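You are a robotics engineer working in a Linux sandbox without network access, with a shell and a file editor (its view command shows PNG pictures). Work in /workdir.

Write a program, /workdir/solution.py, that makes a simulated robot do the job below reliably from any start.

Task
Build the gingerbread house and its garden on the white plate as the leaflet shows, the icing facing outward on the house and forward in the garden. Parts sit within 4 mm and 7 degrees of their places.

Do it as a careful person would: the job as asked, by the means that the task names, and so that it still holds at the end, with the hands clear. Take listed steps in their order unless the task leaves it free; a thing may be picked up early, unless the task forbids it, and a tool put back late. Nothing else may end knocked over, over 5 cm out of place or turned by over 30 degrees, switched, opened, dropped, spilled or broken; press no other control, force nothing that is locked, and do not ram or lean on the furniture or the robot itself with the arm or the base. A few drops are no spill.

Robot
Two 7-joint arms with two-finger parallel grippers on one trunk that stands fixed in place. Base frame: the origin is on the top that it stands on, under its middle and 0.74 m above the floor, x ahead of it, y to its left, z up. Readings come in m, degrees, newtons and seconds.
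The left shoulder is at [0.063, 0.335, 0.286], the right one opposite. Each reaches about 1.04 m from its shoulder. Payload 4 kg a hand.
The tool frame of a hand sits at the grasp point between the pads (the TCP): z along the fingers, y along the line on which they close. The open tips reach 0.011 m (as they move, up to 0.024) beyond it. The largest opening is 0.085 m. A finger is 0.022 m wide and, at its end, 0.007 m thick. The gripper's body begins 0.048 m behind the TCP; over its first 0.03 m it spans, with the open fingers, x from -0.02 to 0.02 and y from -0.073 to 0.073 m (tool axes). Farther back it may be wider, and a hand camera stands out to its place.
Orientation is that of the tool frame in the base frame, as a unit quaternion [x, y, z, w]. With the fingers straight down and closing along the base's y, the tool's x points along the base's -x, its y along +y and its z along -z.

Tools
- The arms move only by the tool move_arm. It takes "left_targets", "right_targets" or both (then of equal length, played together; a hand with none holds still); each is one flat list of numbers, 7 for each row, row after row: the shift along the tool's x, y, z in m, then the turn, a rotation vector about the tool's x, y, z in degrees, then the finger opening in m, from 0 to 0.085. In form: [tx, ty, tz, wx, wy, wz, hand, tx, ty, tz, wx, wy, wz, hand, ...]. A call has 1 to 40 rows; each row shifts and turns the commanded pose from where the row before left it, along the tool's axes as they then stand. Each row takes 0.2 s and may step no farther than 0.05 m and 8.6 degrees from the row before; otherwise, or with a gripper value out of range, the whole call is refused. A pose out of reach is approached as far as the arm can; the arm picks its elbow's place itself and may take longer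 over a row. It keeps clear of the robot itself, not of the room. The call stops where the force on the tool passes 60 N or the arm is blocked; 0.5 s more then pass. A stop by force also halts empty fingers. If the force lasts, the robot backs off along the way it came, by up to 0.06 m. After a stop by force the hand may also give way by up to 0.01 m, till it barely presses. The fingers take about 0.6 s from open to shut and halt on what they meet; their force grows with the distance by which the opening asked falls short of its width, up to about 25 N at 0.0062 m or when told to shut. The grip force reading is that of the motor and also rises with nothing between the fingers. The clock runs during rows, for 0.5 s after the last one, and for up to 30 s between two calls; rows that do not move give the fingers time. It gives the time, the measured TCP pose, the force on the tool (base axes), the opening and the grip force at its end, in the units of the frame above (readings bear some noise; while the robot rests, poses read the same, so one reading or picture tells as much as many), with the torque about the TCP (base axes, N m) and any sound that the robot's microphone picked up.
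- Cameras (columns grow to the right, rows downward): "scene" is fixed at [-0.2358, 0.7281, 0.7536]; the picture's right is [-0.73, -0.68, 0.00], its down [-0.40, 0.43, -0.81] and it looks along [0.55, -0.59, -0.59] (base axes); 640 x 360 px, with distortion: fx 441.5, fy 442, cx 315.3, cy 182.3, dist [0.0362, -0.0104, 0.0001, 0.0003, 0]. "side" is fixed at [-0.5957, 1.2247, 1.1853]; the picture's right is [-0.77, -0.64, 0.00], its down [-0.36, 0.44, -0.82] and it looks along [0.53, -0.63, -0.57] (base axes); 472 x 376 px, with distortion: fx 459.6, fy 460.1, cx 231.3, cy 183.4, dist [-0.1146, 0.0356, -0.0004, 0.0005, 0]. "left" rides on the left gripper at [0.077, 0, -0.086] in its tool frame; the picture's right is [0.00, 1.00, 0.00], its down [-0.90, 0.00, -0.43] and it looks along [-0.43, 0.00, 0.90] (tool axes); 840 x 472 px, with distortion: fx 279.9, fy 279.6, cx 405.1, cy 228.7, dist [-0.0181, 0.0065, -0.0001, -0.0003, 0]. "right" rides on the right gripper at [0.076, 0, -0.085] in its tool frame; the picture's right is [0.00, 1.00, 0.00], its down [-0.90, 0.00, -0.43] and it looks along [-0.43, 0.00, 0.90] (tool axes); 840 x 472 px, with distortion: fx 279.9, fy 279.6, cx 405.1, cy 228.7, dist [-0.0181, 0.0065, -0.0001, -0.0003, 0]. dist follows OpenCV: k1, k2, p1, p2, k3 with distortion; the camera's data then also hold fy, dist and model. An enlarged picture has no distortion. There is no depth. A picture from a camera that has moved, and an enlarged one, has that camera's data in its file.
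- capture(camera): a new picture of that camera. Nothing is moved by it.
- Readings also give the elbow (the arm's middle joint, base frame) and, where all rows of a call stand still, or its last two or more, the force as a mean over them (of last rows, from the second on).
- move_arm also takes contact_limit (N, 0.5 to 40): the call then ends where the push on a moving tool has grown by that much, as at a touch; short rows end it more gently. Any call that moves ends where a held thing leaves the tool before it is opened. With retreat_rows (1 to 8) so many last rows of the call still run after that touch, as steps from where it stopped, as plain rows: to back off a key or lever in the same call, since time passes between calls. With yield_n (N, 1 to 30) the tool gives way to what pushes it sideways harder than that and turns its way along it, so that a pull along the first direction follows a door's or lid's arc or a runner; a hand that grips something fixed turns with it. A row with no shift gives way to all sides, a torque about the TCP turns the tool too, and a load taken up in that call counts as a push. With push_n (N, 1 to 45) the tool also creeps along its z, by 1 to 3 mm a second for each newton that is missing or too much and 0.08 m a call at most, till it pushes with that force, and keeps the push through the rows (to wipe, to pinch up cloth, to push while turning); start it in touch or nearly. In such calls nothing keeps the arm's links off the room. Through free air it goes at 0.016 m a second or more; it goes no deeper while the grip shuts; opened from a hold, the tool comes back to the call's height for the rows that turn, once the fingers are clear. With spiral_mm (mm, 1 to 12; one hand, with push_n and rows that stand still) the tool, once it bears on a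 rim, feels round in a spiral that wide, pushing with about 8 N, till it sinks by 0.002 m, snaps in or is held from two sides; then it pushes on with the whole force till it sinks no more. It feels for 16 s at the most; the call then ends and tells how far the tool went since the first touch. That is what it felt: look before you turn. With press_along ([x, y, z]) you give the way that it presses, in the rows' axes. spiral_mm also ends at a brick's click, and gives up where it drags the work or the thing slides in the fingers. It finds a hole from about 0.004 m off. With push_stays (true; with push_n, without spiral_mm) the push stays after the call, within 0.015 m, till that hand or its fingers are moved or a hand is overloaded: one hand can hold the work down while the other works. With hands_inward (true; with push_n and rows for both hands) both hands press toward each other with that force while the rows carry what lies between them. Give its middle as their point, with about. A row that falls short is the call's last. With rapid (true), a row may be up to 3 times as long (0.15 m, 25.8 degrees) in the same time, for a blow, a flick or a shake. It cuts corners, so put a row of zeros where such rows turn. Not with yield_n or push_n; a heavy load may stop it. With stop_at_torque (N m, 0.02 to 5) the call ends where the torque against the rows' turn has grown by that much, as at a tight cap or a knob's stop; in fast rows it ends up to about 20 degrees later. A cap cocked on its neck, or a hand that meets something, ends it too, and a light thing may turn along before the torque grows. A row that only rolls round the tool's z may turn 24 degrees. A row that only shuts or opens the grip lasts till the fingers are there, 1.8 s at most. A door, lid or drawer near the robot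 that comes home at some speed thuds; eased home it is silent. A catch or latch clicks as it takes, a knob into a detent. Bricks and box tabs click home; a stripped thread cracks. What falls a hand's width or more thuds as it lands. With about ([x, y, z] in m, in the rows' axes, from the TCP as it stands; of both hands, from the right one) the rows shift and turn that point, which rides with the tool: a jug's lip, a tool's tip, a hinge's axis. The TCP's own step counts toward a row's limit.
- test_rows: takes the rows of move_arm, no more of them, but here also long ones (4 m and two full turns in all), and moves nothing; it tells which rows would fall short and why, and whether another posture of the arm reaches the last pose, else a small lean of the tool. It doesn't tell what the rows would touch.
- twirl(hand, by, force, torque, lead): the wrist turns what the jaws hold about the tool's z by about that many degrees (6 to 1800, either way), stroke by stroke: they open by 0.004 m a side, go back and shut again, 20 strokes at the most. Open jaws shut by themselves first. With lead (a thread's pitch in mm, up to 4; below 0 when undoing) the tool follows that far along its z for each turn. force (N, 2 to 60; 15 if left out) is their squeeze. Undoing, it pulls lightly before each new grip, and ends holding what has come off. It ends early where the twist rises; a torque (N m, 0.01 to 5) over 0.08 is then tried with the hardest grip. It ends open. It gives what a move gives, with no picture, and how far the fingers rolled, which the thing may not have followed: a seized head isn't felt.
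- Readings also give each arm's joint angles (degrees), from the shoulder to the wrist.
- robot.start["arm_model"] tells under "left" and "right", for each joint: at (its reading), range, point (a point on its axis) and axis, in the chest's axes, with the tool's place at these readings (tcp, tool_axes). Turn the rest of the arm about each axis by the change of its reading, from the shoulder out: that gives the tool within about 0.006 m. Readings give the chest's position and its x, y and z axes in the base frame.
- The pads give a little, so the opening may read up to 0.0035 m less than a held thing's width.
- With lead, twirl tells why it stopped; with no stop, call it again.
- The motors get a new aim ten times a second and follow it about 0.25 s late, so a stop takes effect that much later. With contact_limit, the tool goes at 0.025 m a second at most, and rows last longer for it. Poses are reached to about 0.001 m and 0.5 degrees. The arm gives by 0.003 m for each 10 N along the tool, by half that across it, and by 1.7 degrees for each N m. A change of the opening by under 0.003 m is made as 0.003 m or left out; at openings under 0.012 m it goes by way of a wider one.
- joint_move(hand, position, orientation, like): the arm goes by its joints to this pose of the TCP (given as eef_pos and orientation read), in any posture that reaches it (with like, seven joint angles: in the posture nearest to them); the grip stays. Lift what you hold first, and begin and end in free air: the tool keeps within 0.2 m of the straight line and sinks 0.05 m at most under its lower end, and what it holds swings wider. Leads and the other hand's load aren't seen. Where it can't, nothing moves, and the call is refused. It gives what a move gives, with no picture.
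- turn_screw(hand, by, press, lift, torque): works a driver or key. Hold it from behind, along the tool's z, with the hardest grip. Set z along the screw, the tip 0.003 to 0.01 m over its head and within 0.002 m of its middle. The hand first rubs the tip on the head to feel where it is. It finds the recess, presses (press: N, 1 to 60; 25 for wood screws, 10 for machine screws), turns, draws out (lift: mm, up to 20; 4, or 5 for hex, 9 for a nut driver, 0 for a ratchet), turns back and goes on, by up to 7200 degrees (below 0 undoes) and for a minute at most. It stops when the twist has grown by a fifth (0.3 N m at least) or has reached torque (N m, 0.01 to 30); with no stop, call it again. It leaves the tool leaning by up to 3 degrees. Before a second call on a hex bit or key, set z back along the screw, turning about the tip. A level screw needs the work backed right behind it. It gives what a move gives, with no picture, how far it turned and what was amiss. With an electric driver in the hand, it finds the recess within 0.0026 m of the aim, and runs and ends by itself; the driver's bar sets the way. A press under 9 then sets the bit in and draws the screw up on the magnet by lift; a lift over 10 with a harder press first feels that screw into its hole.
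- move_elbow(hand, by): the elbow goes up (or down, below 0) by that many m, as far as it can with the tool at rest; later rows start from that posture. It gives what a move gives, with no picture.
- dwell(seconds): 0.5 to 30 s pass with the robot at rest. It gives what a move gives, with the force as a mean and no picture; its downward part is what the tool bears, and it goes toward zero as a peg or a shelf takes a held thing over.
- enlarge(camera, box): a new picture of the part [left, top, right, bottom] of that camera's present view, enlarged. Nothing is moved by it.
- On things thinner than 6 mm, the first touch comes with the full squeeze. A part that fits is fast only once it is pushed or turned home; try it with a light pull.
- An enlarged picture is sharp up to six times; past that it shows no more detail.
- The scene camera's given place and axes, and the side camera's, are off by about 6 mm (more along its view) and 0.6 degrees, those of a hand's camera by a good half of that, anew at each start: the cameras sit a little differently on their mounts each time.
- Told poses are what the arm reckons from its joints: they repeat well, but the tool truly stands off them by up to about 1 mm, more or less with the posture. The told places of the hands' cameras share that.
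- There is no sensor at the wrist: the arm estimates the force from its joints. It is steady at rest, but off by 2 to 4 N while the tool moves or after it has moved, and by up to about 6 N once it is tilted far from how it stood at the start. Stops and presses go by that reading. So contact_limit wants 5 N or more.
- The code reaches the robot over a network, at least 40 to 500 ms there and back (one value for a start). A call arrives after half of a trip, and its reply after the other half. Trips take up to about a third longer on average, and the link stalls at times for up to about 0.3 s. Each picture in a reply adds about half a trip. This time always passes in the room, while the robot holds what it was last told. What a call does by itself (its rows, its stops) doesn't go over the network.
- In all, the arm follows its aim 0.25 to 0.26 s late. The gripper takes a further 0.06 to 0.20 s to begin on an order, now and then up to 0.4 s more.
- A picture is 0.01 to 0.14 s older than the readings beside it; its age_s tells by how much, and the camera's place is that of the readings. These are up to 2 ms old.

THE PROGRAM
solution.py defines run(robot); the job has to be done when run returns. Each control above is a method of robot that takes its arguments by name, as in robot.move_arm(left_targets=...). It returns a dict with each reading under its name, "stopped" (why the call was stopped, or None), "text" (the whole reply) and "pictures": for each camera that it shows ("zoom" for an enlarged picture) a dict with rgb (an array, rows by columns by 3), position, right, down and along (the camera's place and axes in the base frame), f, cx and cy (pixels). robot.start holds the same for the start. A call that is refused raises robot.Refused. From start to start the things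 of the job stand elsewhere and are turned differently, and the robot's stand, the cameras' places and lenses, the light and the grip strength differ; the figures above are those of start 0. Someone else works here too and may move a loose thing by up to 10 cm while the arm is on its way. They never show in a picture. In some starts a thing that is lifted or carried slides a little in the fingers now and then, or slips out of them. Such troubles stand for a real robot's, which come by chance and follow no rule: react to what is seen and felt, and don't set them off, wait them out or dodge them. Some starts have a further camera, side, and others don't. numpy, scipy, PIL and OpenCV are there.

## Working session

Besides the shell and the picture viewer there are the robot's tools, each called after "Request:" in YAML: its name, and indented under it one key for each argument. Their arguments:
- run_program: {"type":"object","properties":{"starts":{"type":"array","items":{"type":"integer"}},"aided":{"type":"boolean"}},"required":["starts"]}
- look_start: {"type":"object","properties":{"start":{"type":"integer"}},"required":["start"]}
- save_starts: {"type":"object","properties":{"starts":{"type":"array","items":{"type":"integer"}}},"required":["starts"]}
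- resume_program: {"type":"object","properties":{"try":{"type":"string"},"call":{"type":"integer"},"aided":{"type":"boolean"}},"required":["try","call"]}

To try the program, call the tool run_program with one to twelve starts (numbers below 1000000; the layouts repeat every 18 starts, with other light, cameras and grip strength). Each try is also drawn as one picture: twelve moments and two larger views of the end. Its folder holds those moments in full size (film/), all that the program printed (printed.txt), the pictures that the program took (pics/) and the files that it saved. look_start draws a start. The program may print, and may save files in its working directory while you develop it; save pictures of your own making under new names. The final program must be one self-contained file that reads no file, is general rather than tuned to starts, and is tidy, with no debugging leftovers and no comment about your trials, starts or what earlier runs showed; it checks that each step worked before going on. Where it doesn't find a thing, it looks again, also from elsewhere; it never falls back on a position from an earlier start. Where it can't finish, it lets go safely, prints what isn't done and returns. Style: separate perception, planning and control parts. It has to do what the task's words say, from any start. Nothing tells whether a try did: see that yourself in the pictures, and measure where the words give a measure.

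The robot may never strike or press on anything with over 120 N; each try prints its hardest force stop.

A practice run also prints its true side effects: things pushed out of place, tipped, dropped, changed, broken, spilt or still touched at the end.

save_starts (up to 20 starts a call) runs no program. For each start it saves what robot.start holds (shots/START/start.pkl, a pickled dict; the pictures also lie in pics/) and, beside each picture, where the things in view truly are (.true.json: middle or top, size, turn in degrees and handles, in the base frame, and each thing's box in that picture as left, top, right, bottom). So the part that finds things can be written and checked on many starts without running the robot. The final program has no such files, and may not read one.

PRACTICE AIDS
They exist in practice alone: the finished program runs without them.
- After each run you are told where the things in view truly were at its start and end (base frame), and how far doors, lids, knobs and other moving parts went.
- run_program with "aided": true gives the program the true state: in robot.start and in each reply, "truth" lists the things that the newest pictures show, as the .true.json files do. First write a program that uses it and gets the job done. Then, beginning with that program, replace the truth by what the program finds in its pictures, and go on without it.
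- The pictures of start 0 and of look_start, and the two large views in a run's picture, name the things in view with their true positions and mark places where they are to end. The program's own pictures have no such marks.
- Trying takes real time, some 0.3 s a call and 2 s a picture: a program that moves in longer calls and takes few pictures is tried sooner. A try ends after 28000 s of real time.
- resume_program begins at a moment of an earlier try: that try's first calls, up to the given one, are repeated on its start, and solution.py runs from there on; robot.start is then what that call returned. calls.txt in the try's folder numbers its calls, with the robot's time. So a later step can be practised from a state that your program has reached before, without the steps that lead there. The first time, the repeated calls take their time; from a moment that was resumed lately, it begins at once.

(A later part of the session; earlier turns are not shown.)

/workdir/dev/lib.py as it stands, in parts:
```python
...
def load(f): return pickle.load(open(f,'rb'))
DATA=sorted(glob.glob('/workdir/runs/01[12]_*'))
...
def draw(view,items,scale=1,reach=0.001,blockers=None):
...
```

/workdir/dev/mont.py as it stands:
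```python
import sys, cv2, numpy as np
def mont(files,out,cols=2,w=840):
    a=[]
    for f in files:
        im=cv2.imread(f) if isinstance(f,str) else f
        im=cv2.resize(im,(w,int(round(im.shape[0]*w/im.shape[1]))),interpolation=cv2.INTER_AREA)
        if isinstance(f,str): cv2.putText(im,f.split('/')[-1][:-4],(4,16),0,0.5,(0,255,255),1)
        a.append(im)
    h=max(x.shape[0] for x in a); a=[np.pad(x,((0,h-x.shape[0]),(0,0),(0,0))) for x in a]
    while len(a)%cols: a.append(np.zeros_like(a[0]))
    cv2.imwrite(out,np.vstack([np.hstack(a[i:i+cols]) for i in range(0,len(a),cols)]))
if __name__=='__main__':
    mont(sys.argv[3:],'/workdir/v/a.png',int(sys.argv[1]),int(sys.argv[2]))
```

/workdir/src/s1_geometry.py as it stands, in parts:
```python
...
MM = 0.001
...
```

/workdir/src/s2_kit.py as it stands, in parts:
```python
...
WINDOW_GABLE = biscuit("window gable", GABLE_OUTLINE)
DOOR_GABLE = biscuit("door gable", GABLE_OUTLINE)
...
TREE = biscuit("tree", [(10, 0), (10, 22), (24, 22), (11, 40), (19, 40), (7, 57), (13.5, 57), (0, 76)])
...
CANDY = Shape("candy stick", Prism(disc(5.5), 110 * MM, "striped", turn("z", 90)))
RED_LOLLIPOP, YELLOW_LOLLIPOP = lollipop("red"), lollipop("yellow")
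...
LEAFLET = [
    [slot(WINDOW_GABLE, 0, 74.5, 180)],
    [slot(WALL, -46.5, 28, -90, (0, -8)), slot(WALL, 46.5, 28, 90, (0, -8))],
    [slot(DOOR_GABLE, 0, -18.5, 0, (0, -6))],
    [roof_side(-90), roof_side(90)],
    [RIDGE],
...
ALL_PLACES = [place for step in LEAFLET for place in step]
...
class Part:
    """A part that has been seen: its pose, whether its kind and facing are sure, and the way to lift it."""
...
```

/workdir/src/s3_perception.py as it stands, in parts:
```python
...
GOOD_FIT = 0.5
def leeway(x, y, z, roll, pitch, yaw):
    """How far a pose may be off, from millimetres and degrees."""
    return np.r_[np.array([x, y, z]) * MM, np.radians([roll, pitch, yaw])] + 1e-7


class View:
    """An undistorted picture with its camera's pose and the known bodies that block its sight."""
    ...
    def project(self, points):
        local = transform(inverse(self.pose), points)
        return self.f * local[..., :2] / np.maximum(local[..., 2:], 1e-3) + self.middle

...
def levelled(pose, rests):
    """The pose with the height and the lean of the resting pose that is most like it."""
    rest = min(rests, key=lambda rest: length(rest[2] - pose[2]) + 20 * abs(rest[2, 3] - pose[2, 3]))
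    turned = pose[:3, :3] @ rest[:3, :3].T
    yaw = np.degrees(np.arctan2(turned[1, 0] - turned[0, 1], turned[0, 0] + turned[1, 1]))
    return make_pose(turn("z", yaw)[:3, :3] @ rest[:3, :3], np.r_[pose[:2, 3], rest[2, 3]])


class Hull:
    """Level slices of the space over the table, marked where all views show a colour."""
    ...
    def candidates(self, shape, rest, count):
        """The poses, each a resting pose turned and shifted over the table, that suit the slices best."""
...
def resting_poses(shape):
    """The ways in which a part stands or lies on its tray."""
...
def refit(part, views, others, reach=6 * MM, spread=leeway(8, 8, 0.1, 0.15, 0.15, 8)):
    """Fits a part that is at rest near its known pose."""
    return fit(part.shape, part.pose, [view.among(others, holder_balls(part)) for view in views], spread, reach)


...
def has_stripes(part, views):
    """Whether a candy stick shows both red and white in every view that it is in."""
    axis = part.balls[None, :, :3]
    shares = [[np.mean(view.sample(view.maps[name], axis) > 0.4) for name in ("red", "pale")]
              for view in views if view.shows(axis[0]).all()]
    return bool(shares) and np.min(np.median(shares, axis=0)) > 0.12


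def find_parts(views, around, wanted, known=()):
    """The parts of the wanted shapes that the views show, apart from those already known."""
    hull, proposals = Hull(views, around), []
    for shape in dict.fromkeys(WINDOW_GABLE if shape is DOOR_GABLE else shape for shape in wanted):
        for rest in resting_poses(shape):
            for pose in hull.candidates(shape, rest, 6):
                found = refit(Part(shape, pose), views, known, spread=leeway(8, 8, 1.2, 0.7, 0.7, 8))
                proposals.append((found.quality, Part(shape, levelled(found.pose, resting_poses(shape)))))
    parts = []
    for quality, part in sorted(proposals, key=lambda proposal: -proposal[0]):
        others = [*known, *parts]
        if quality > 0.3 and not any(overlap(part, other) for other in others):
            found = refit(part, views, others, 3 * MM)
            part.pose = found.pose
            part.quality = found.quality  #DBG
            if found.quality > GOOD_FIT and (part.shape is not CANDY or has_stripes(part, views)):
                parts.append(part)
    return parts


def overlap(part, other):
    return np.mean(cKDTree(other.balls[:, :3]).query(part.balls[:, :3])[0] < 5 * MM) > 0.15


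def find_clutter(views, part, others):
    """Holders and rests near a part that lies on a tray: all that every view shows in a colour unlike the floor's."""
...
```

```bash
    return found.pose if found.quality > 0.6 else None


def parts_on(plate, built):''')
open(p,'w').write(s)
EOF
cat > src/s5_control.py <<'EOF'
# ==================================================================================================
# Control
# ==================================================================================================

TOUCH = 6.0
HOLDING = 2.5


class Trouble(Exception):
    """A step did not work out."""


class Arm:
    """One arm with its gripper and camera.

    Its aim is the pose that it should have. The pose that the robot is commanded differs from that
    by the error which the arm has shown lately. Its way back leads from the work to free air.
    """

    def __init__(self, robot, side):
        self.robot, self.side = robot, side
        self.kinematics = Kinematics(robot.start, side)
        self.note(robot.start)
        self.start_from(self.pose)
        self.opening, self.held, self.way_back = WIDE_OPEN, None, []
        self.lens = View(robot.start["pictures"][side])
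        self.mount, self.correction = inverse(self.pose) @ self.lens.told, np.eye(4)

    def note(self, reply):
        position, orientation, joints, force, self.gap, self.squeeze = (
            reply[f"{self.side}_{name}"]
            for name in ("eef_pos", "orientation", "joint angles", "ft_force", "finger_gap", "gripper_force"))
        self.pose = make_pose(Rotation.from_quat(orientation).as_matrix(), position)
        self.joints, self.force, self.stopped = np.radians(joints), np.array(force), reply["stopped"]
        noted(self, reply)  #DBG

    def start_from(self, pose):
        self.aim, self.command, self.errors = pose, pose, [np.zeros(6)]

    # ---- Where it is ----

    @property
    def camera(self):
        return self.mount @ self.correction

    @property
    def carried(self):
        """The held part as it stands in the base frame."""
        return Part(self.held.shape, self.pose @ self.held.pose)

    def in_tool(self):
        return join_balls([hand_balls(self.opening), self.held.balls if self.held else NO_BALLS])

    def balls(self, postures=None):
        """The whole arm with what it holds, as it stands or in all of some postures."""
        postures = self.joints[None] if postures is None else postures
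        return join_balls([*self.kinematics.body(postures, self.in_tool()), self.kinematics.column])

    def hand(self, back=1.0):
        """The hand as it stands, from the tips to so far behind the tool's origin."""
        balls = hand_balls(self.gap)
        return move_balls(self.pose, balls[balls[:, 2] > -back])

    # ---- Looking ----

    def look(self, target, radius, blockers=NO_BALLS):
        """An enlarged view of all that lies within a radius of the target."""
        local = transform(inverse(self.pose @ self.camera), target)
        size = np.array(self.lens.rgb.shape[1::-1])
        scale = self.lens.f / max(local[2], 0.05)
        half = size * np.clip(scale * radius / size[1], 1 / 12, 0.499)
        middle = np.clip(scale * local[:2] + self.lens.middle, half, size - half)
        box = np.round(np.r_[middle - half, middle + half]).astype(int).tolist()
        picture = self.robot.enlarge(camera=self.side, box=box)["pictures"]["zoom"]
        return View(picture, self.correction, join_balls([self.hand(80 * MM), blockers]))

    # ---- Moving ----

    def follow(self, route):
        """Moves through the postures of a route, by the joints."""
        for first, last in zip(route, route[1:]):
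            count = int(np.ceil(np.degrees(np.abs(last - first)[:6].max()) / 50 + 1e-3))
            for joints in np.linspace(first, last, count + 1)[1:]:
                pose = self.kinematics.forward(joints[None])[0][0]
                self.note(self.robot.joint_move(
                    hand=self.side, position=pose[:3, 3].tolist(), like=np.degrees(joints).tolist(),
                    orientation=Rotation.from_matrix(pose[:3, :3]).as_quat().tolist()))
                self.start_from(pose)
                self.check()
                if self.stopped:
                    raise Trouble(f"the {self.side} arm was stopped on its way")

    def move(self, goal, pace=25 * MM, **options):
        """Moves the tool in a straight line, by so much a row; false if something stopped it."""
        whole = step_of(inverse(self.command) @ goal @ nudge(-np.median(self.errors[-7:], axis=0)))
        count = min(int(max(length(whole[:3]) / pace, np.degrees(length(whole[3:])) / 5)) + 1, 40)
        rows, command = [], self.command
        for share in np.arange(1, count + 1) / count:
            step = step_of(inverse(command) @ self.command @ nudge(share * whole))
            along, about = np.round(step[:3], 4), np.round(np.degrees(step[3:]), 1)
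            command = command @ nudge(np.r_[along, np.radians(about)])
            rows.append([*along, *about, self.opening])
        self.play(rows, **options)
        self.aim, self.command = goal, command
        self.errors.append(step_of(inverse(command) @ self.pose))
        self.check()
        return not self.stopped

    def advance(self, goal, pace=25 * MM, **options):
        """Moves toward the work and remembers the way back."""
        self.way_back.append(self.aim)
        return self.move(goal, pace, **options)

    def withdraw(self):
        """Goes back the way it came, and up to free air."""
        while self.way_back:
            self.move(self.way_back.pop(), 8 * MM)
        above = aloft(self.aim, self.in_tool())
        if above[2, 3] > self.aim[2, 3] + MM:
            self.move(above, 15 * MM)

    def play(self, rows, **options):
        self.note(self.robot.move_arm(**{f"{self.side}_targets": np.ravel(rows).tolist()}, **options))

    def check(self):
        """Takes note of a stop, of a pose that was not reached and of a load that is lost."""
        if not self.stopped and length((self.pose - self.command)[:3, 3]) > 10 * MM:
            self.stopped = "fell short"
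        if self.stopped:
            self.start_from(self.pose)
        if self.held and "left the tool" in str(self.stopped):
            name = self.held.shape.name
            self.release()
            raise Trouble(f"the {name} slipped out of the fingers")

    # ---- Gripping ----

    def set_opening(self, *openings):
        self.opening = openings[-1]
        self.play([[0, 0, 0, 0, 0, 0, opening] for opening in openings for _ in range(2)])
        self.check()

    def grip(self, grip):
        """Shuts the fingers by stages, never asking for much less than they have read; true if they hold."""
        width, squeeze, narrowest = grip.width, grip.squeeze, grip.width + grip.most + 1.5 * MM
        for _ in range(20):
            target = width - squeeze
            asked = max(target, narrowest - grip.most)
            self.set_opening(asked + 5 * MM, asked)
            log('   grip %.1f -> %.1f %.1f N' % (asked / MM, self.gap / MM, self.squeeze))  #DBG
            narrowest = min(narrowest, self.gap)
            if self.squeeze >= HOLDING and asked == target:
                return True
            if self.squeeze < HOLDING:
                width = min(width, self.gap)
                squeeze = min(squeeze + 0.1 * MM * (asked == target), grip.most)
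            if width < grip.least:
                break
        self.set_opening(grip.width + OPEN_BY)
        return False

    def release(self):
        self.held = None
        self.set_opening(self.gap + OPEN_BY)


EOF
cat > src/s6_job.py <<'EOF'
# ==================================================================================================
# The job
# ==================================================================================================

PLATE_SPOTS = np.array([(0.28, -0.02, 0.0), (0.3, 0.2, 0.0), (0.3, -0.25, 0.0), (0.45, 0.0, 0.0)])
TRAY_SPOTS = np.array([(0.3, -0.34, 0.03), (0.3, 0.31, 0.03)])
SEARCH_SPOTS = np.vstack([PLATE_SPOTS, [(0.3, -0.52, 0.0), (0.3, 0.52, 0.0)], TRAY_SPOTS])
ANY_ROLL = (0, 90, 180, 270)


class Crew:
    """The two arms and what they know: moves them about without collisions, and looks for things."""

    def __init__(self, robot):
        self.arms = [Arm(robot, side) for side in ("right", "left")]
        self.world = World(self.arms)

    def nearest_arm(self, point):
        return min(self.arms, key=lambda arm: (bool(arm.held), length(arm.kinematics.shoulder - point)))

    # ---- Getting about ----

    def try_to_go(self, arm, posture):
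        if np.degrees(np.abs(posture - arm.joints).max()) < 1.5:
            return True
        route = plan_route(arm.kinematics, arm.joints, posture, arm.in_tool(), self.world.obstacles(arm))
        if route:
            arm.follow(route)
        return route is not None

    def go_above(self, arm, tool):
        """Brings a hand to free air above a pose, with the other arm out of the way."""
        self.park(self.world.other(arm))
        postures, margins = arm.kinematics.solve(aloft(tool, arm.in_tool())[None])
        if margins[0] < 0 or not self.try_to_go(arm, postures[0]):
            raise Trouble(f"the {arm.side} arm has no free way")

    def try_to_park(self, arm):
        return self.try_to_go(arm, np.r_[REST[:6], arm.joints[6]])

    def park(self, arm):
        if not self.try_to_park(arm):
            raise Trouble(f"the {arm.side} arm has no free way to its rest")

    def retreat(self):
        """Brings both arms from wherever they are to their rests."""
        for arm in self.arms:
            arm.withdraw()
        for arm in [arm for arm in self.arms if not self.try_to_park(arm)]:
            self.park(arm)

    def take_stand(self, arm, target, eyes, rolls, squints=(0,), other_postures=None):
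        """Brings an arm's camera to the best of the eyes that it can reach."""
        if arm.opening < WIDE_OPEN and not arm.held:
            arm.set_opening(WIDE_OPEN)
        obstacles = self.world.obstacles(arm, other_postures=other_postures)
        postures = itertools.islice(plan_views(arm, target, eyes, rolls, squints, obstacles), 12)
        return any(self.try_to_go(arm, posture) for posture in postures)

    def views_of(self, arm, target, stands, distance, radius):
        """Views of a target from about each stand: an azimuth, an elevation and the camera's possible rolls."""
        other, views = self.world.other(arm), []
        self.park(other)
        for azimuth, elevation, rolls in stands:
            if self.take_stand(arm, target, eyes_near(target, azimuth, elevation, distance), rolls):
                views.append(arm.look(target, radius, join_balls([other.balls(), MAST])))
                keep('view', views[-1])  #DBG
        return views

    def views_around(self, arm, target, distance, radius, elevation=58, azimuths=(140, 90, 0)):
        side = np.sign(arm.kinematics.shoulder[1])
        stands = [(-azimuth * side, elevation, ANY_ROLL) for azimuth in azimuths]
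        return self.views_of(arm, target, stands, distance, radius)

    # ---- The plate ----

    def search_plate(self):
        """The plate's pose and the arm that has seen it."""
        known = [plate[:3, 3] for plate in self.world.plates.values()][:1]
        for spot, arm in itertools.product([*known, *PLATE_SPOTS], self.arms[::-1]):
            for view in self.views_of(arm, spot, [(180, 80, ANY_ROLL)], 0.45, 0.24) if not arm.held else []:
                found = find_plate(view, spot, self.world.built)
                log('plate', found.pose[:3, 3] / MM, yaw_of(found.pose), found.quality)  #DBG
                if found.quality > 0.6:
                    return found.pose, arm
        raise Trouble("the plate was not found")

    def locate_plate(self):
        """Finds the plate and, the first time, how each hand's camera really sits."""
        plate, arm = self.search_plate()
        plates = self.world.plates
        if plates:
            moved = plate @ inverse(plates[arm])
            plates.update({arm: moved @ plates[arm] for arm in self.arms})
        else:
            plates.update({arm: self.calibrate_on(plate, arm) for arm in self.arms[::-1]})

    def calibrate_on(self, plate, arm):
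        side = np.sign(arm.kinematics.shoulder[1])
        stands = [(azimuth * side, 62, [roll * side]) for azimuth, roll in ((130, 0), (90, 90), (20, 180), (60, 270))]
        views = self.views_of(arm, plate[:3, 3], stands, 0.33, 0.14)
        if len(views) > 2:
            correction, found = calibrate(views, plate)
            log('cal', arm.side, len(views), found.pose[:3, 3] / MM, yaw_of(found.pose), found.quality, step6(correction))  #DBG
            if found.quality > 0.8:
                arm.correction = correction
                return found.pose
        raise Trouble("the plate could not be measured")

    # ---- The parts ----

    def survey(self, spot, distance=0.42, radius=0.21):
        """Looks at a spot from three sides: forgets the loose parts that are gone and finds those that lack."""
        world, arm = self.world, self.nearest_arm(spot)
        views = self.views_around(arm, spot, distance, radius)
        if len(views) < 2:
            return views
        for part in list(world.loose):
            found = refit(part, views, world.parts(arm, part), 2 * MM)
            if sum(edges.expected > 20 for edges in found.traces) > 1:
                log('   again', part.shape.name, 'q %.2f' % found.quality, step6(inverse(part.pose) @ found.pose))  #DBG
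                part.pose = found.pose
                if found.quality < GOOD_FIT or not part.sure:
                    world.loose.remove(part)
        found = find_parts(views, spot, world.lacking(), world.parts(arm))
        world.loose += found
        for part in found:
            self.make_out(part, views)
            world.loose.remove(part)
            world.adopt(arm, part)
            if part.centre[0] < 0.5:
                world.far_edge = max(world.far_edge, part.balls[:, 0].max())
        report_parts(found)  #DBG
        return views

    def make_out(self, part, views):
        """Finds out which way a biscuit faces, looking at both its faces if the views don't tell."""
        arm = self.nearest_arm(part.centre)
        others = self.world.parts(arm, part)
        known = identify(part, views, others)
        if known is None:
            facing = np.degrees(np.arctan2(part.pose[1, 1], part.pose[0, 1]))
            stands = [(facing + about, 48, ANY_ROLL) for about in (0, 180)]
            log('closer look at', part.shape.name)  #DBG
            known = identify(part, self.views_of(arm, part.centre, stands, 0.33, 0.08), others)
        part.sure = known is not None
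        if known:
            part.shape, part.pose = known.shape, known.pose

    def take_stock(self):
        """Surveys both trays, and then the rest of the table for as long as a part is lacking."""
        for spot in TRAY_SPOTS:
            self.survey(spot)
        for spot in SEARCH_SPOTS:
            if self.world.lacking():
                self.survey(spot)

    def parts_for(self, place):
        parts = [part for part in self.world.loose if part.shape is place.shape and part.sure]
        if not parts:
            raise Trouble(f"no {place.shape.name} was found")
        return parts

    def inspect(self, places):
        """Looks at built parts from several sides; gives what is seen of those that are not in their places."""
        world = self.world
        arm = self.nearest_arm(world.plates[self.arms[0]][:3, 3])
        plate, amiss = world.plates[arm], {}
        views = self.views_around(arm, plate[:3, 3] + 40 * MM * UP, 0.36, 0.17, 52, (180, 100, 0, -80))
        for view in views:
            seen = register(view.among(world.parts(arm)), plate, plate[:3, 3])
            if seen is None:
                raise Trouble("the plate is not where it was")
            view.pose = plate @ inverse(seen) @ view.pose
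        for place in places:
            others = parts_on(plate, {other: pose for other, pose in world.built.items() if other is not place})
            found = best_of(refit(Part(place.shape, plate @ pose), views, others, 4 * MM, leeway(3, 3, 3, 3, 3, 3))
                            for pose in (world.built[place], place.pose))
            log('   inspect', place.shape.name, 'q %.2f n %d' % (found.quality, found.in_sight), step6(inverse(plate @ place.pose) @ found.pose))  #DBG
            if found.quality > 0.4 and place.holds(inverse(plate) @ found.pose):
                world.built[place] = inverse(plate) @ found.pose
            elif found.in_sight > 40:
                amiss[place] = Part(place.shape, found.pose, found.quality > GOOD_FIT, plate[:3, :3] @ place.way_out)
        for view in views: keep('inspect', view, [(p.shape, p.pose) for p in world.parts(arm)])  #DBG
        return amiss


class Pick:
    """Takes a part from where it stands."""

    def __init__(self, crew, transfer):
        self.crew, self.world = crew, crew.world
        self.arm, self.part, self.grasp = transfer.arm, transfer.part, transfer.grasp
        self.views = []

    def tool(self, back=0.0):
        return self.part.pose @ self.grasp.tool @ shift(z=-back)

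    def look(self, reach):
        arm, part = self.arm, self.part
        self.views.append(arm.look(part.centre, 0.08))
        found = refit(part, self.views, self.world.parts(arm, part), reach)
        latest = Fit(found.pose, found.traces[-1:])
        keep('pick', self.views[-1], [(part.shape, found.pose)], found.traces[-1])  #DBG
        log('  pick look q %.2f n %d' % (latest.quality, latest.in_sight), step6(inverse(part.pose) @ found.pose))  #DBG
        if latest.in_sight > 15 and latest.quality < 0.45:
            raise Trouble(f"the {part.shape.name} is not where it was")
        part.pose = found.pose

    def approach(self):
        arm = self.arm
        arm.set_opening(self.grasp.grip.width + OPEN_BY)
        self.crew.go_above(arm, self.tool(BACK_OFF))
        self.look(6 * MM)
        if not arm.advance(self.tool(BACK_OFF), 15 * MM):
            raise Trouble("the hand met something on its way down")
        self.look(3 * MM)
        if not (arm.advance(self.tool(BACK_OFF - 12 * MM)) and arm.move(self.tool(), contact_limit=TOUCH)):
            if self.part.lies:
                self.world.clutter = join_balls([self.world.clutter, arm.hand(-15 * MM)])
            raise Trouble(f"the fingers met something beside the {self.part.shape.name}")
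        log('  at grasp', step6(inverse(self.tool()) @ arm.pose))  #DBG

    def lift(self):
        arm, part, grasp = self.arm, self.part, self.grasp
        if not arm.grip(grasp.grip):
            raise Trouble(f"the fingers did not get hold of the {part.shape.name}")
        held = inverse(arm.pose) @ part.pose
        off_middle = transform(held @ grasp.tool, grasp.spot)[1]
        arm.held, arm.way_back = Part(part.shape, shifted(held, [0, -off_middle, 0])), []
        self.world.loose.remove(part)
        self.world.clutter = NO_BALLS
        if part.shape is ROOF and part.pose[2, 1] < -0.95:
            self.world.vacant.append(part.centre)
        arm.move(shifted(arm.aim, 16 * MM * part.way_out), 4 * MM)
        arm.withdraw()
        log('  lifted gap %.1f force %.1f' % (arm.gap / MM, arm.squeeze))  #DBG

    def perform(self):
        self.approach()
        self.lift()


class Placing:
    """Brings a held part into its place on the plate, watched from the side by the other arm."""
    HIGH, LOW, ENTERED = 16 * MM, 3 * MM, 4 * MM
    OFFSETS = np.array([(0, 0), (0, 0), (0, 0.4), (0, -0.4), (0.5, 0), (-0.5, 0), (0, 0.8), (0, -0.8)]) * MM

    def __init__(self, crew, transfer):
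        self.crew, self.world, self.transfer = crew, crew.world, transfer
        self.arm, self.watcher = transfer.arm, crew.world.other(transfer.arm)
        self.place, self.name = transfer.place, transfer.place.shape.name
        self.plate, self.watched, self.offset = self.world.plates[self.arm], False, np.zeros(3)

    # ---- Poses, by their height over the part's seat ----

    @property
    def way_out(self):
        return self.plate[:3, :3] @ self.place.way_out

    def part_at(self, height, aside=False):
        away = height * self.place.way_out + aside * np.array(self.place.aside) + self.offset
        return self.plate @ shifted(self.transfer.goal, away)

    def tool_at(self, height, aside=False):
        return self.part_at(height, aside) @ inverse(self.arm.held.pose)

    def waiting_tool(self):
        return self.tool_at(self.place.depth + self.HIGH, aside=True)

    # ---- Measuring ----

    def post_watcher(self):
        arm, high = self.arm, self.waiting_tool()
        low, seated = self.tool_at(self.place.depth + self.LOW), self.tool_at(0)
        sweep = [arm.pose, shifted(high, (arm.pose - high)[:3, 3] / 2), high, seated, seated @ shift(z=-BACK_OFF)]
        standing = join_balls([part.balls[::3] for part in parts_on(self.plate, self.world.built)])
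        blockers = join_balls([standing, MAST, move_balls(low, hand_balls(arm.opening))])
        part = Part(self.place.shape, low @ arm.held.pose)
        backdrop = standing if part.shape in (ROOF, *UPRIGHT_BISCUITS) else NO_BALLS
        foot, eyes = eyes_beside(part, transform(low, arm.camera[:3, 3]), blockers, backdrop)
        eyes = [(eye, cost + 2 * sum(angle_between(eye - foot, old - foot) < 20 for old in self.transfer.eyes_tried))
                for eye, cost in eyes]
        postures = arm.kinematics.solve(np.array(sweep))[0]
        self.watched = self.crew.take_stand(self.watcher, foot + 50 * MM * UP, eyes, ANY_ROLL, (-25, 0, 25), postures)
        self.transfer.eyes_tried.append(transform(self.watcher.pose, self.watcher.camera[:3, 3]))
        log('  watcher', self.watched, self.transfer.eyes_tried[-1] - foot)  #DBG

    def views(self, part):
        """Both cameras' views of a part, each set right by where it shows the plate."""
        target, views = part.centre, []
        radius = max(np.ptp(part.balls[:, :3], axis=0).max() / 2 + 12 * MM, 55 * MM)
        for arm in [self.arm] + [self.watcher] * self.watched:
            view = arm.look(target, radius, self.world.other(arm).hand())
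            plate = register(view.among(self.world.parts(arm) + [part]), self.world.plates[arm], target)
            view.plate_trace = _D['plate_trace']  #DBG
            if plate is None:
                keep('lost', view)  #DBG
                raise Trouble("the plate is not where it was")
            if arm is self.arm:
                self.plate = plate
            view.pose = self.plate @ inverse(plate) @ view.pose
            views.append(view)
        return views

    def find(self, part, reach, blockers=NO_BALLS, search=False):
        """Fits the part that is, or has just been, between the fingers; a search allows for a slide."""
        views = self.views(part)
        views = [view.among(parts_on(self.plate, self.world.built), blockers) for view in views]
        frame = self.arm.pose @ shift(*self.transfer.grasp.spot)

        def fit_from(slide):
            guess = frame @ slide @ inverse(frame) @ part.pose
            return fit(part.shape, guess, views, leeway(4, 2, 4, 2, 5, 2), reach, frame)

        found = fit_from(np.eye(4))
        if search and found.quality < 0.65:
            slides = [shift(z=z * MM) @ turn("y", angle) for z in (0, 8) for angle in (-30, -15, 0, 15, 30)]
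            found = best_of([found, *map(fit_from, slides[:2] + slides[3:])])
        for view, edges in zip(views, found.traces):  #DBG
            keep('put', view, [(part.shape, found.pose)], edges)  #DBG
        log('   part q %.2f' % found.quality, [(e.matches(), e.expected) for e in found.traces], step6(inverse(part.pose) @ found.pose), 'from seat', step6(inverse(self.part_at(0)) @ found.pose))  #DBG
        return found

    def measure(self, reach, search=False):
        """Finds anew how the part sits in the fingers; gives by how much that has changed."""
        part = self.arm.carried
        found = self.find(part, reach, search=search)
        if found.quality < 0.35:
            raise Trouble(f"the {self.name} is not seen in the fingers")
        self.arm.held.pose = inverse(self.arm.pose) @ found.pose
        return length((Part(part.shape, found.pose).balls - part.balls)[:, :3]).max()

    # ---- Moving ----

    def hover(self):
        for _ in range(3):
            self.crew.go_above(self.arm, self.waiting_tool())
            self.post_watcher()
            if self.measure(8 * MM, search=True) < 12 * MM:
                return
        raise Trouble(f"the {self.name} does not keep still in the fingers")

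    def lower(self):
        arm = self.arm
        if not (arm.advance(shifted(self.waiting_tool(), 70 * MM * UP), 15 * MM)
                and arm.advance(self.waiting_tool(), contact_limit=TOUCH)):
            raise Trouble(f"the {self.name} met something on its way down")
        if self.measure(4 * MM, search=True) > 3 * MM:
            arm.move(self.waiting_tool(), 5 * MM)
        arm.advance(self.tool_at(self.place.depth + self.LOW + 2 * MM, aside=True), 5 * MM)

    def descend(self, heights, give):
        """Lowers the part by steps, until the arm gives by so much against a push."""
        arm, force = self.arm, self.arm.force
        for height in dict.fromkeys(np.maximum(heights, self.place.drop)):
            tool = self.tool_at(height)
            arm.move(tool, 2 * MM)
            lag, push = dot((arm.pose - tool)[:3, 3], self.way_out), dot(arm.force - force, self.way_out)
            log('    h %.1f lag %.1f push %.1f' % (height / MM, lag / MM, push), step6(inverse(self.part_at(height)) @ arm.carried.pose), 'F', arm.force, 'g %.1f/%.1f' % (arm.gap / MM, arm.squeeze))  #DBG
            if arm.stopped or lag > 1.4 * give or lag > give and push > 1.8:
                return

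    def enter(self, offset):
        """Tries to bring the part past the rim of its place; true if it is seen to be in."""
        depth = self.place.depth
        self.arm.move(self.tool_at(depth + self.LOW))
        self.measure(3 * MM)
        along = self.transfer.goal[:3, 0]
        self.offset = offset[0] * along + offset[1] * np.cross(self.place.way_out, along)
        self.descend(depth + np.array([MM, -1.8 * MM, -self.ENTERED]), 1.1 * MM)
        part = self.arm.carried
        found = self.find(part, 4 * MM, holder_balls(Part(part.shape, self.part_at(0))))
        off = Part(part.shape, found.pose).centre - Part(part.shape, self.part_at(depth - self.ENTERED)).centre
        return found.quality > 0.35 and dot(off, self.way_out) < 2 * MM and length(off) < 3.5 * MM

    def insert(self):
        depth = self.place.depth
        self.arm.way_back.append(self.tool_at(depth + self.LOW + 2 * MM))
        if not any(map(self.enter, self.OFFSETS)):
            raise Trouble(f"the {self.name} does not go into its place")
        self.descend([depth - 7 * MM, 0.0], 1.5 * MM)

    def let_go(self):
        """Releases the part and backs off; true if the part is then seen in its place."""
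        arm, part = self.arm, self.arm.carried
        self.offset = np.zeros(3)
        self.world.built[self.place] = inverse(self.plate) @ part.pose
        arm.way_back = [arm.aim @ shift(z=-BACK_OFF)]
        arm.release()
        arm.move(arm.way_back.pop(), 6 * MM)
        seated = self.world.built.pop(self.place)
        try:
            found = self.find(Part(part.shape, self.part_at(0)), 4 * MM, holder_balls(part))
            seated = inverse(self.plate) @ found.pose
        finally:
            self.world.built[self.place] = seated
        self.crew.try_to_park(self.watcher)
        arm.withdraw()
        return found.quality > 0.45 and self.place.holds(seated)

    def perform(self):
        self.hover()
        self.lower()
        self.insert()
        return self.let_go()


class Job:
    """Works through the leaflet. After a setback it backs off, looks at everything anew and carries on."""

    def __init__(self, robot):
        self.crew = Crew(robot)
        self.world, self.transfer = self.crew.world, None
        self.amiss = []

    def carry_on(self):
        self.crew.retreat()
        self.crew.locate_plate()
        if self.transfer and self.transfer.arm.held:
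            self.deliver()
        self.transfer = None
        self.crew.take_stock()
        for _ in range(2 * len(ALL_PLACES)):
            if self.world.open_places():
                self.transfer = self.plan(self.world.open_places())
                log('== %s by %s cost %.1f' % (self.transfer.part.shape.name, self.transfer.arm.side, self.transfer.cost))  #DBG
                Pick(self.crew, self.transfer).perform()
                self.deliver()
                save_state(self)  #DBG
            elif self.review(ALL_PLACES, fixed=BEARING_PLACES):
                return

    def plan(self, places):
        """The next transfer. A lying lollipop may have rolled, and may have to be laid elsewhere first."""
        crew, world, place = self.crew, self.world, places[0]
        if place.shape not in LOLLIPOPS or not crew.parts_for(place)[0].lies:
            alike = [other for other in places if other.shape is place.shape]
            transfer = plan_next(world, crew.parts_for(place), alike)
        else:
            views = crew.survey(crew.parts_for(place)[0].centre, 0.3, 0.11)
            part = crew.parts_for(place)[0]
            felt = world.clutter
            world.clutter = join_balls([felt, find_clutter(views, part, world.parts(crew.arms[0], part))])
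            keep('clutter', views[-1], [(part.shape, part.pose)], dots=world.clutter[:, :3])  #DBG
            transfer = plan_from_lying(world, part, place)
            if transfer is None:
                world.clutter = NO_BALLS
                transfer = plan_from_lying(world, part, place)
        if transfer is None:
            raise Trouble(f"no way was found to bring the {place.shape.name} to its place")
        return transfer

    def deliver(self):
        transfer = self.transfer
        if transfer.place not in ALL_PLACES:
            self.lay_down(transfer.goal)
        elif not Placing(self.crew, transfer).perform():
            self.review([transfer.place])
        self.transfer = None

    def lay_down(self, pose):
        arm = self.transfer.arm
        tool = pose @ inverse(arm.held.pose)
        self.crew.go_above(arm, tool)
        arm.advance(shifted(tool, 30 * MM * UP), 15 * MM)
        arm.move(tool, contact_limit=TOUCH)
        self.world.loose.append(arm.carried)
        arm.way_back = [arm.aim @ shift(z=-BACK_OFF)]
        arm.release()
        arm.withdraw()

    def review(self, places, fixed=()):
        """Inspects places and reopens those that are amiss, unless they are fixed; true if none is reopened."""
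        amiss = self.crew.inspect(places)
        self.amiss = [place for place in amiss if place in fixed]
        reopened = [place for place in amiss if place not in fixed]
        for place in reopened:
            log('REOPEN', place.shape.name)  #DBG
            del self.world.built[place]
            self.world.loose += [amiss[place]] * amiss[place].sure
        return not reopened

    def note_setback(self):
        if self.transfer:
            self.world.failed.append(self.transfer)

    def wind_up(self):
        """Puts back what is still held and takes the hands away."""
        self.crew.retreat()
        if self.transfer and self.transfer.arm.held:
            self.lay_down(self.transfer.part.pose)
            self.crew.retreat()

    def undone(self):
        return [place.shape.name for place in ALL_PLACES if place not in self.world.built or place in self.amiss]


def run(robot):
    begin(robot)  #DBG
    job = Job(robot)
    restore(job)  #DBG
    setbacks = Counter()
    while max(setbacks.values(), default=0) < 7 and setbacks.total() < 25:
        try:
            job.carry_on()
            break
        except (Trouble, robot.Refused) as trouble:
            print("Setback:", trouble)
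            log('TROUBLE', trouble)  #DBG
            setbacks[len(job.world.built)] += 1
            job.note_setback()
            if give_up(setbacks): break  #DBG
    for _ in range(3):
        try:
            job.wind_up()
            break
        except (Trouble, robot.Refused) as trouble:
            print("Setback while winding up:", trouble)
    print("Not done: " + ", ".join(job.undone()) if job.undone() else "The house and its garden are built.")
    log('END', job.undone())  #DBG
EOF
python3 - <<'EOF'
p='/workdir/src/s4_planning.py'; s=open(p).read()
i=s.index('def plan_staging(')
s=s[:i]+'''def plan_from_lying(world, part, place):
    """A transfer of a lying lollipop to its place or, if that is too awkward, to a vacant spot where it is not."""
    direct = plan_transfer(world, part, place)
    if cost_of(direct) < 11:
        return direct
    lying = resting_poses(part.shape)[1]
    stages = [shift(*spot[:2]) @ turn("z", yaw) @ shift(x=-BALL_HEIGHT / 2) @ lying
              for spot in world.vacant for yaw in range(0, 360, 30)]
    costs = np.array([cost_of(plan_transfer(world, Part(part.shape, stage), place)) for stage in stages])
    log('staging', cost_of(direct), np.sort(costs)[:4])  #DBG
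    for i in np.argsort(costs)[:6]:
        staging = plan_transfer(world, part, Place(part.shape, stages[i], UP, 0.0), on_plate=False)
        if staging and costs[i] + 3 < cost_of(direct):
            return staging
    return direct


'''
open(p,'w').write(s)
p='/workdir/dev/dbg.py'; s=open(p).read()
s=s.replace("def keep(name, view, items=(), edges=None):","def keep(name, view, items=(), edges=None, dots=None):")
s=s.replace("    dots = lambda P, c:","    extra = dots\n    dots = lambda P, c:")
s=s.replace("    cv2.imwrite(base + '.jpg'","    if extra is not None and len(extra): dots(extra, (0, 0, 255))\n    cv2.imwrite(base + '.jpg'")
s=s.replace("def save_state(crew):\n    w = crew.world\n","def give_up(setbacks): return setbacks.total() >= _D.get('limit', 8)\ndef restore(job): pass\ndef save_state(job):\n    w = job.world\n")
s=s.replace("'state%02d.pkl' % len(w.built)","'state%02d_c%d.pkl' % (len(w.built), _D['calls'])")
s=s.replace("    log('STATE', len(w.built))","    log('STATE', len(w.built))\n    if len(w.built) >= _D.get('stop', 99): raise SystemExit")
s=s.replace("    except Exception:\n        log(traceback.format_exc());","    except SystemExit: pass\n    except Exception:\n        log(traceback.format_exc());")
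open(p,'w').write(s)
p='/workdir/dev/lib.py'; s=open(p).read()
s=s.replace("log=lambda *a:None\n","log=lambda *a:None\n_D={}\nstep6=lambda T:step_of(T)*[1e3,1e3,1e3,57.3,57.3,57.3]\n")
s=s.replace("e=trace(view,shape,pose,reach,NO_BALLS if blockers is None else blockers)","e=trace(view,shape,pose,reach)")
open(p,'w').write(s)
EOF
python3 dev/build.py; cd dev; sed -i 's/find_plate(View(load(d+.\/over.pkl.)\[.pic.\]),(0.28,0))/find_plate(View(load(d+"\/over.pkl")["pic"]),(0.28,0),{})/' t2.py; (python3 t2.py 0 1 2 3 4 5 6 7 8 > /tmp/a.txt &  python3 t2.py 9 10 11 12 13 14 15 16 17 > /tmp/b.txt; wait); cat /tmp/a.txt /tmp/b.txt
```

```text
2028 lines
start18 plate q1.00 e6 -0.0 0.8s| ro96/1 ro93/1 si91/1 si90/1 wi89/2 do90/2 n6| re97/1 fe97/1 fe94/1 ye93/1 gi90/1 tr83/0 tr75/0 ca73/1 n8| 13s
start19 plate q1.00 e4 -0.1 0.9s| si91/2 ro78/1 si89/1 ro76/1 do83/3 wi80/2 NOID[None, None] fe58/502(yaw84) n7| fe89/2 re92/2 fe80/2 ye89/1 gi76/1 tr63/2 ca68/1 tr67/2 n8| 15s
start20 plate q1.00 e4 0.0 0.8s| ro88/2 si91/1 si91/1 ro84/1 do87/2 wi86/2 n6| fe94/1 fe85/1 ye94/1 gi92/3 re98/1 tr74/3 tr72/2 ca73/1 n8| 12s
start22 plate q1.00 e3 0.1 0.7s| si93/2 si90/2 ro86/1 ro77/0 wi84/3 do90/3 n6| re84/0 fe98/2 fe96/1 gi92/1 ye95/1 tr85/2 tr81/2 ca72/1 n8| 12s
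start23 plate q1.00 e2 0.1 0.8s| ro95/1 si96/1 ro95/0 si90/1 wi87/2 do88/2 n6| fe89/3 ye94/2 re77/2 gi90/3 fe80/3 ca71/2 tr71/4 tr72/3 n8| 12s
start24 plate q1.00 e1 -0.1 0.9s| si98/1 si93/1 ro90/1 do90/2 ro86/1 wi86/2 n6| fe94/1 fe96/1 gi91/1 ye89/1 tr83/2 re89/2 tr75/1 ca66/1 n8| 11s
start25 plate q1.00 e6 0.1 0.7s| si97/1 ro96/1 ro91/2 si92/1 do89/1 wi86/1 NOID[None, None] fe97/492(yaw92) n7| fe96/2 fe94/2 re90/1 ye85/1 gi81/1 tr76/0 tr75/1 ca65/2 n8| 12s
start26 plate q1.00 e5 0.0 0.8s| ro98/1 si97/0 si94/0 ro88/0 do86/2 wi88/2 n6| re94/1 fe99/1 fe97/1 gi91/1 ye88/0 tr81/1 tr80/1 ca70/1 n8| 11s
_start3 plate q1.00 e5 0.1 1.2s| ro97/0 si96/1 ro89/1 si90/1 do87/2 wi88/2 n6| fe90/0 re70/2 ye80/2 fe83/2 gi76/1 ca60/1 tr68/1(yaw3) tr60/1(yaw3) n8| 12s
start27 plate q1.00 e8 -0.1 0.8s| ro96/1 si95/1 si94/1 ro88/0 do88/2 wi88/2 n6| re93/2 fe97/3 gi86/1 fe93/3 ye86/2 tr78/0 tr73/1 ca72/2 n8| 13s
start28 plate q1.00 e6 0.0 0.8s| ro89/1 ro86/0 si95/1 si89/1 do85/2 wi88/2 n6| re95/2 fe96/2 fe93/1 gi88/0 ye88/1 tr81/2 tr81/2 ca68/1 n8| 15s
start29 plate q1.00 e4 0.2 0.7s| si95/1 ro77/0 si90/1 ro75/1 do85/2 wi86/2 NOID[None, None] fe55/509(yaw87) n7| fe98/1 fe97/1 re95/1 ye93/2 gi91/1 tr86/2 tr82/2 ca68/1 n8| 12s
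start30 plate q1.00 e2 0.2 0.8s| si96/2 si93/2 ro86/1 ro82/1 do88/3 wi84/2 n6| fe95/1 fe85/1 re96/1 ye93/1 gi92/1 tr80/2 tr75/2 ca69/1 n8| 11s
start31 plate q1.00 e3 0.0 0.7s| ro98/1 si97/2 si93/2 ro90/1 do83/1 wi76/2 NOID[None, None] fe82/439(yaw96) n7| fe93/1 fe95/0 re94/1 ye94/1 gi86/1 tr71/2(yaw2) ca74/1 tr64/2 n8| 13s
start32 plate q1.00 e2 0.2 0.9s| si99/1 ro94/1 si92/1 ro85/1 do85/2 wi86/2 NOID[None, None] fe80/504(yaw89) n7| fe94/1 fe95/2 ye83/0 gi84/1 re82/1 tr79/2 tr73/2 ca64/2 n8| 14s
start33 plate q1.00 e5 -0.2 0.8s| ro99/1 ro98/1 si98/1 si97/1 do85/2 wi87/2 n6| re92/1 fe92/1 ye90/1 fe90/1 gi83/3 tr69/2 ca68/1 tr64/2 n8| 15s
start34 plate q1.00 e3 0.1 0.8s| ro99/0 ro95/1 si93/1 si92/1 do86/2 wi88/2 n6| fe94/0 re84/1 fe87/1 ye89/2 gi85/1 tr74/3 tr70/1 ca68/1 n8| 12s
start35 plate q1.00 e2 -0.0 1.3s| si91/1 ro81/1 ro73/1 si90/1 do87/2 wi91/2 n6| fe95/2 fe88/2 re88/2 ye86/2 gi86/1 tr77/0 tr76/1 ca68/2 n8| 10s
```

```bash
cd /workdir/dev && cat > p.py <<'EOF'
from lib import *
cal=load('cal.pkl')
ALL=[p.shape for s in LEAFLET for p in s]
for d in [DATA[int(a)] for a in sys.argv[1:]]:
    for arm,ar in (('left',(.31,.3)),('right',(.31,-.35))):
        vs=[View(load(f'{d}/sur_{arm}{i}.pkl')['pic'],cal[d,arm][0]) for i in range(3)]
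        parts=find_parts(vs,ar,ALL); line=''
        for p in parts:
            a=refit(p,vs,[],.001); b=refit(p,vs,[x for x in parts if x is not p],.001)
            line+=' %s %.2f/%.2f n%d/%d'%(p.shape.name[:2],a.quality,b.quality,a.in_sight,b.in_sight)
        print(d[-7:],line)
        if arm=='left': mont([draw(v,[(p.shape,p.pose) for p in parts]) for v in vs],'/workdir/v/a.png',2,840)
EOF
python3 p.py 1 13 14 6
```

```text
start19  si 0.92/0.92 n323/323 ro 0.78/0.77 n606/564 si 0.89/0.89 n324/324 ro 0.76/0.76 n640/640 wi 0.83/0.86 n407/375 wi 0.77/0.81 n407/388 fe 0.31/0.58 n228/83
start19  fe 0.84/0.84 n228/228 re 0.92/0.92 n357/345 fe 0.80/0.80 n228/228 ye 0.90/0.90 n257/257 gi 0.78/0.78 n219/219 tr 0.64/0.64 n253/253 ca 0.66/0.66 n486/486 tr 0.67/0.67 n252/252
start31  ro 0.98/0.98 n574/550 si 0.98/0.98 n323/323 si 0.94/0.94 n324/324 ro 0.89/0.89 n660/660 wi 0.80/0.83 n405/369 wi 0.77/0.77 n404/402 fe 0.31/0.83 n209/47
start31  fe 0.94/0.94 n228/228 fe 0.95/0.95 n222/222 re 0.94/0.99 n357/341 ye 0.95/0.95 n256/256 gi 0.86/0.86 n231/231 tr 0.69/0.69 n254/254 ca 0.74/0.74 n486/486 tr 0.64/0.64 n259/259
start32  si 1.00/1.00 n324/324 ro 0.95/0.95 n601/567 si 0.93/0.93 n324/324 ro 0.84/0.84 n627/627 wi 0.86/0.90 n406/374 wi 0.82/0.86 n406/387 fe 0.30/0.77 n228/60
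start32  fe 0.93/0.93 n228/228 fe 0.96/0.96 n228/228 ye 0.84/0.84 n260/260 gi 0.85/0.85 n225/225 re 0.82/0.90 n354/318 tr 0.77/0.77 n250/250 tr 0.73/0.73 n259/259 ca 0.64/0.64 n486/486
start25  si 0.97/0.97 n323/323 ro 0.96/0.96 n565/565 ro 0.91/0.90 n660/637 si 0.92/0.92 n324/324 wi 0.86/0.90 n417/383 wi 0.87/0.87 n406/406 fe 0.26/0.98 n227/47
start25  fe 0.96/0.96 n228/228 fe 0.94/0.94 n209/209 re 0.91/0.91 n358/358 ye 0.84/0.84 n261/261 gi 0.82/0.82 n225/225 tr 0.76/0.76 n253/253 tr 0.77/0.77 n260/260 ca 0.65/0.65 n486/486
```

View /workdir/v/a.png

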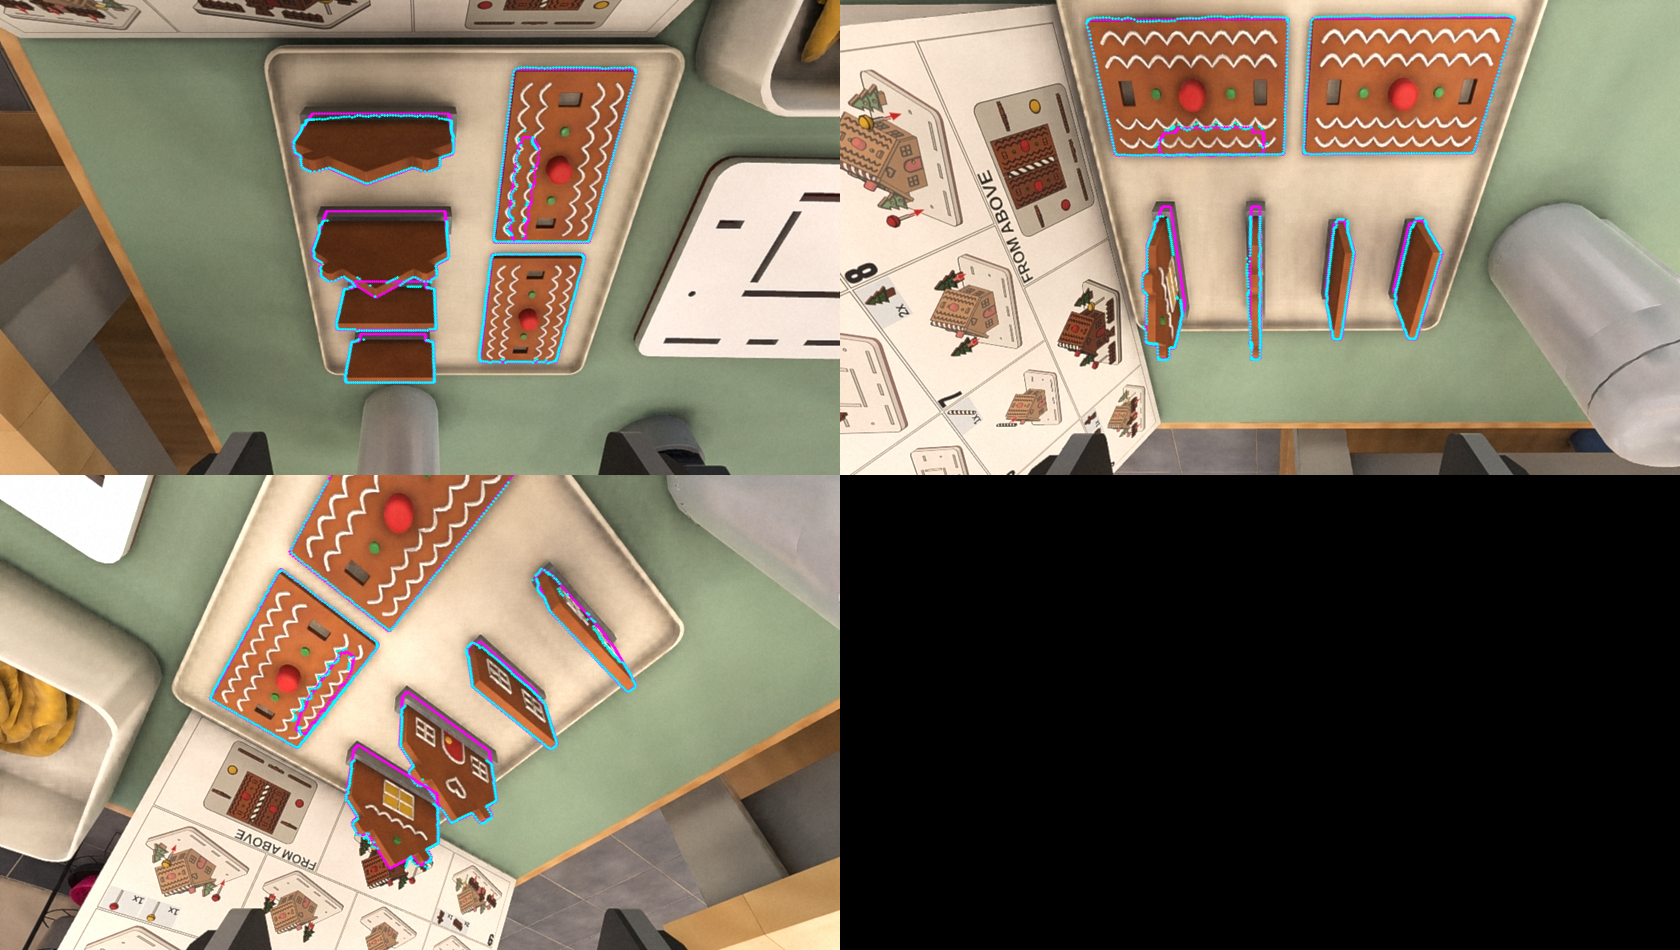

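```bash
cd /workdir/dev && python3 - <<'EOF'
p='/workdir/src/s3_perception.py'; s=open(p).read()
def rep(a,b):
    global s
    assert s.count(a)==1,(s.count(a),a)
    s=s.replace(a,b)
i=s.index('    hull, proposals = Hull(views, around), []'); j=s.index('def overlap(')
s=s[:i]+'''    hull, proposals, parts = Hull(views, around), [], []
    for shape in dict.fromkeys(WINDOW_GABLE if shape is DOOR_GABLE else shape for shape in wanted):
        for rest in resting_poses(shape):
            proposals += [(shape, refit(Part(shape, pose), views, [], spread=leeway(8, 8, 1.2, 0.7, 0.7, 8)))
                          for pose in hull.candidates(shape, rest, 6)]
    for shape, alone in sorted(proposals, key=lambda proposal: -proposal[1].quality):
        part, others = Part(shape, levelled(alone.pose, resting_poses(shape))), [*known, *parts]
        if alone.quality > 0.3 and not any(overlap(part, other) for other in others):
            found = refit(part, views, others, 3 * MM)
            part.pose = found.pose
            part.quality = found.quality  #DBG
            if found.quality > GOOD_FIT and found.in_sight > alone.in_sight / 2:
                parts += [part] * bool(shape is not CANDY or has_stripes(part, views))
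    return parts


'''+s[j:]
open(p,'w').write(s)
EOF
cat > p.py <<'EOF'
from lib import *
cal=load('cal.pkl')
ims=[]
for d in [DATA[int(a)] for a in sys.argv[1:]]:
    arm,ar='right',(.31,-.35)
    vs=[View(load(f'{d}/sur_{arm}{i}.pkl')['pic'],cal[d,arm][0]) for i in range(3)]
    parts=find_parts(vs,ar,[p.shape for p in ALL_PLACES])
    red=[p for p in parts if p.shape is RED_LOLLIPOP][0]
    cl=find_clutter(vs,red,[p for p in parts if p is not red])
    def crop(v,c,r,extra=None):
        im=draw(v,[(p.shape,p.pose) for p in parts],3)
        if extra is not None:
            for u in (v.project(extra)*3+1).astype(int): cv2.circle(im,tuple(map(int,u)),2,(0,0,255),-1)
        u=(v.project(c)*3).astype(int); im=np.pad(im,((r,r),(r,r),(0,0))); return im[u[1]:u[1]+2*r,u[0]:u[0]+2*r]
    t=[p for p in parts if p.shape is TREE][0]
    ims+=[crop(v,t.centre,150) for v in vs]+[crop(vs[1],red.centre,330,cl[:,:3])]
mont(ims,'/workdir/v/a.png',4,450)
EOF
python3 p.py 8 1 15
```

```text
(no output)
```

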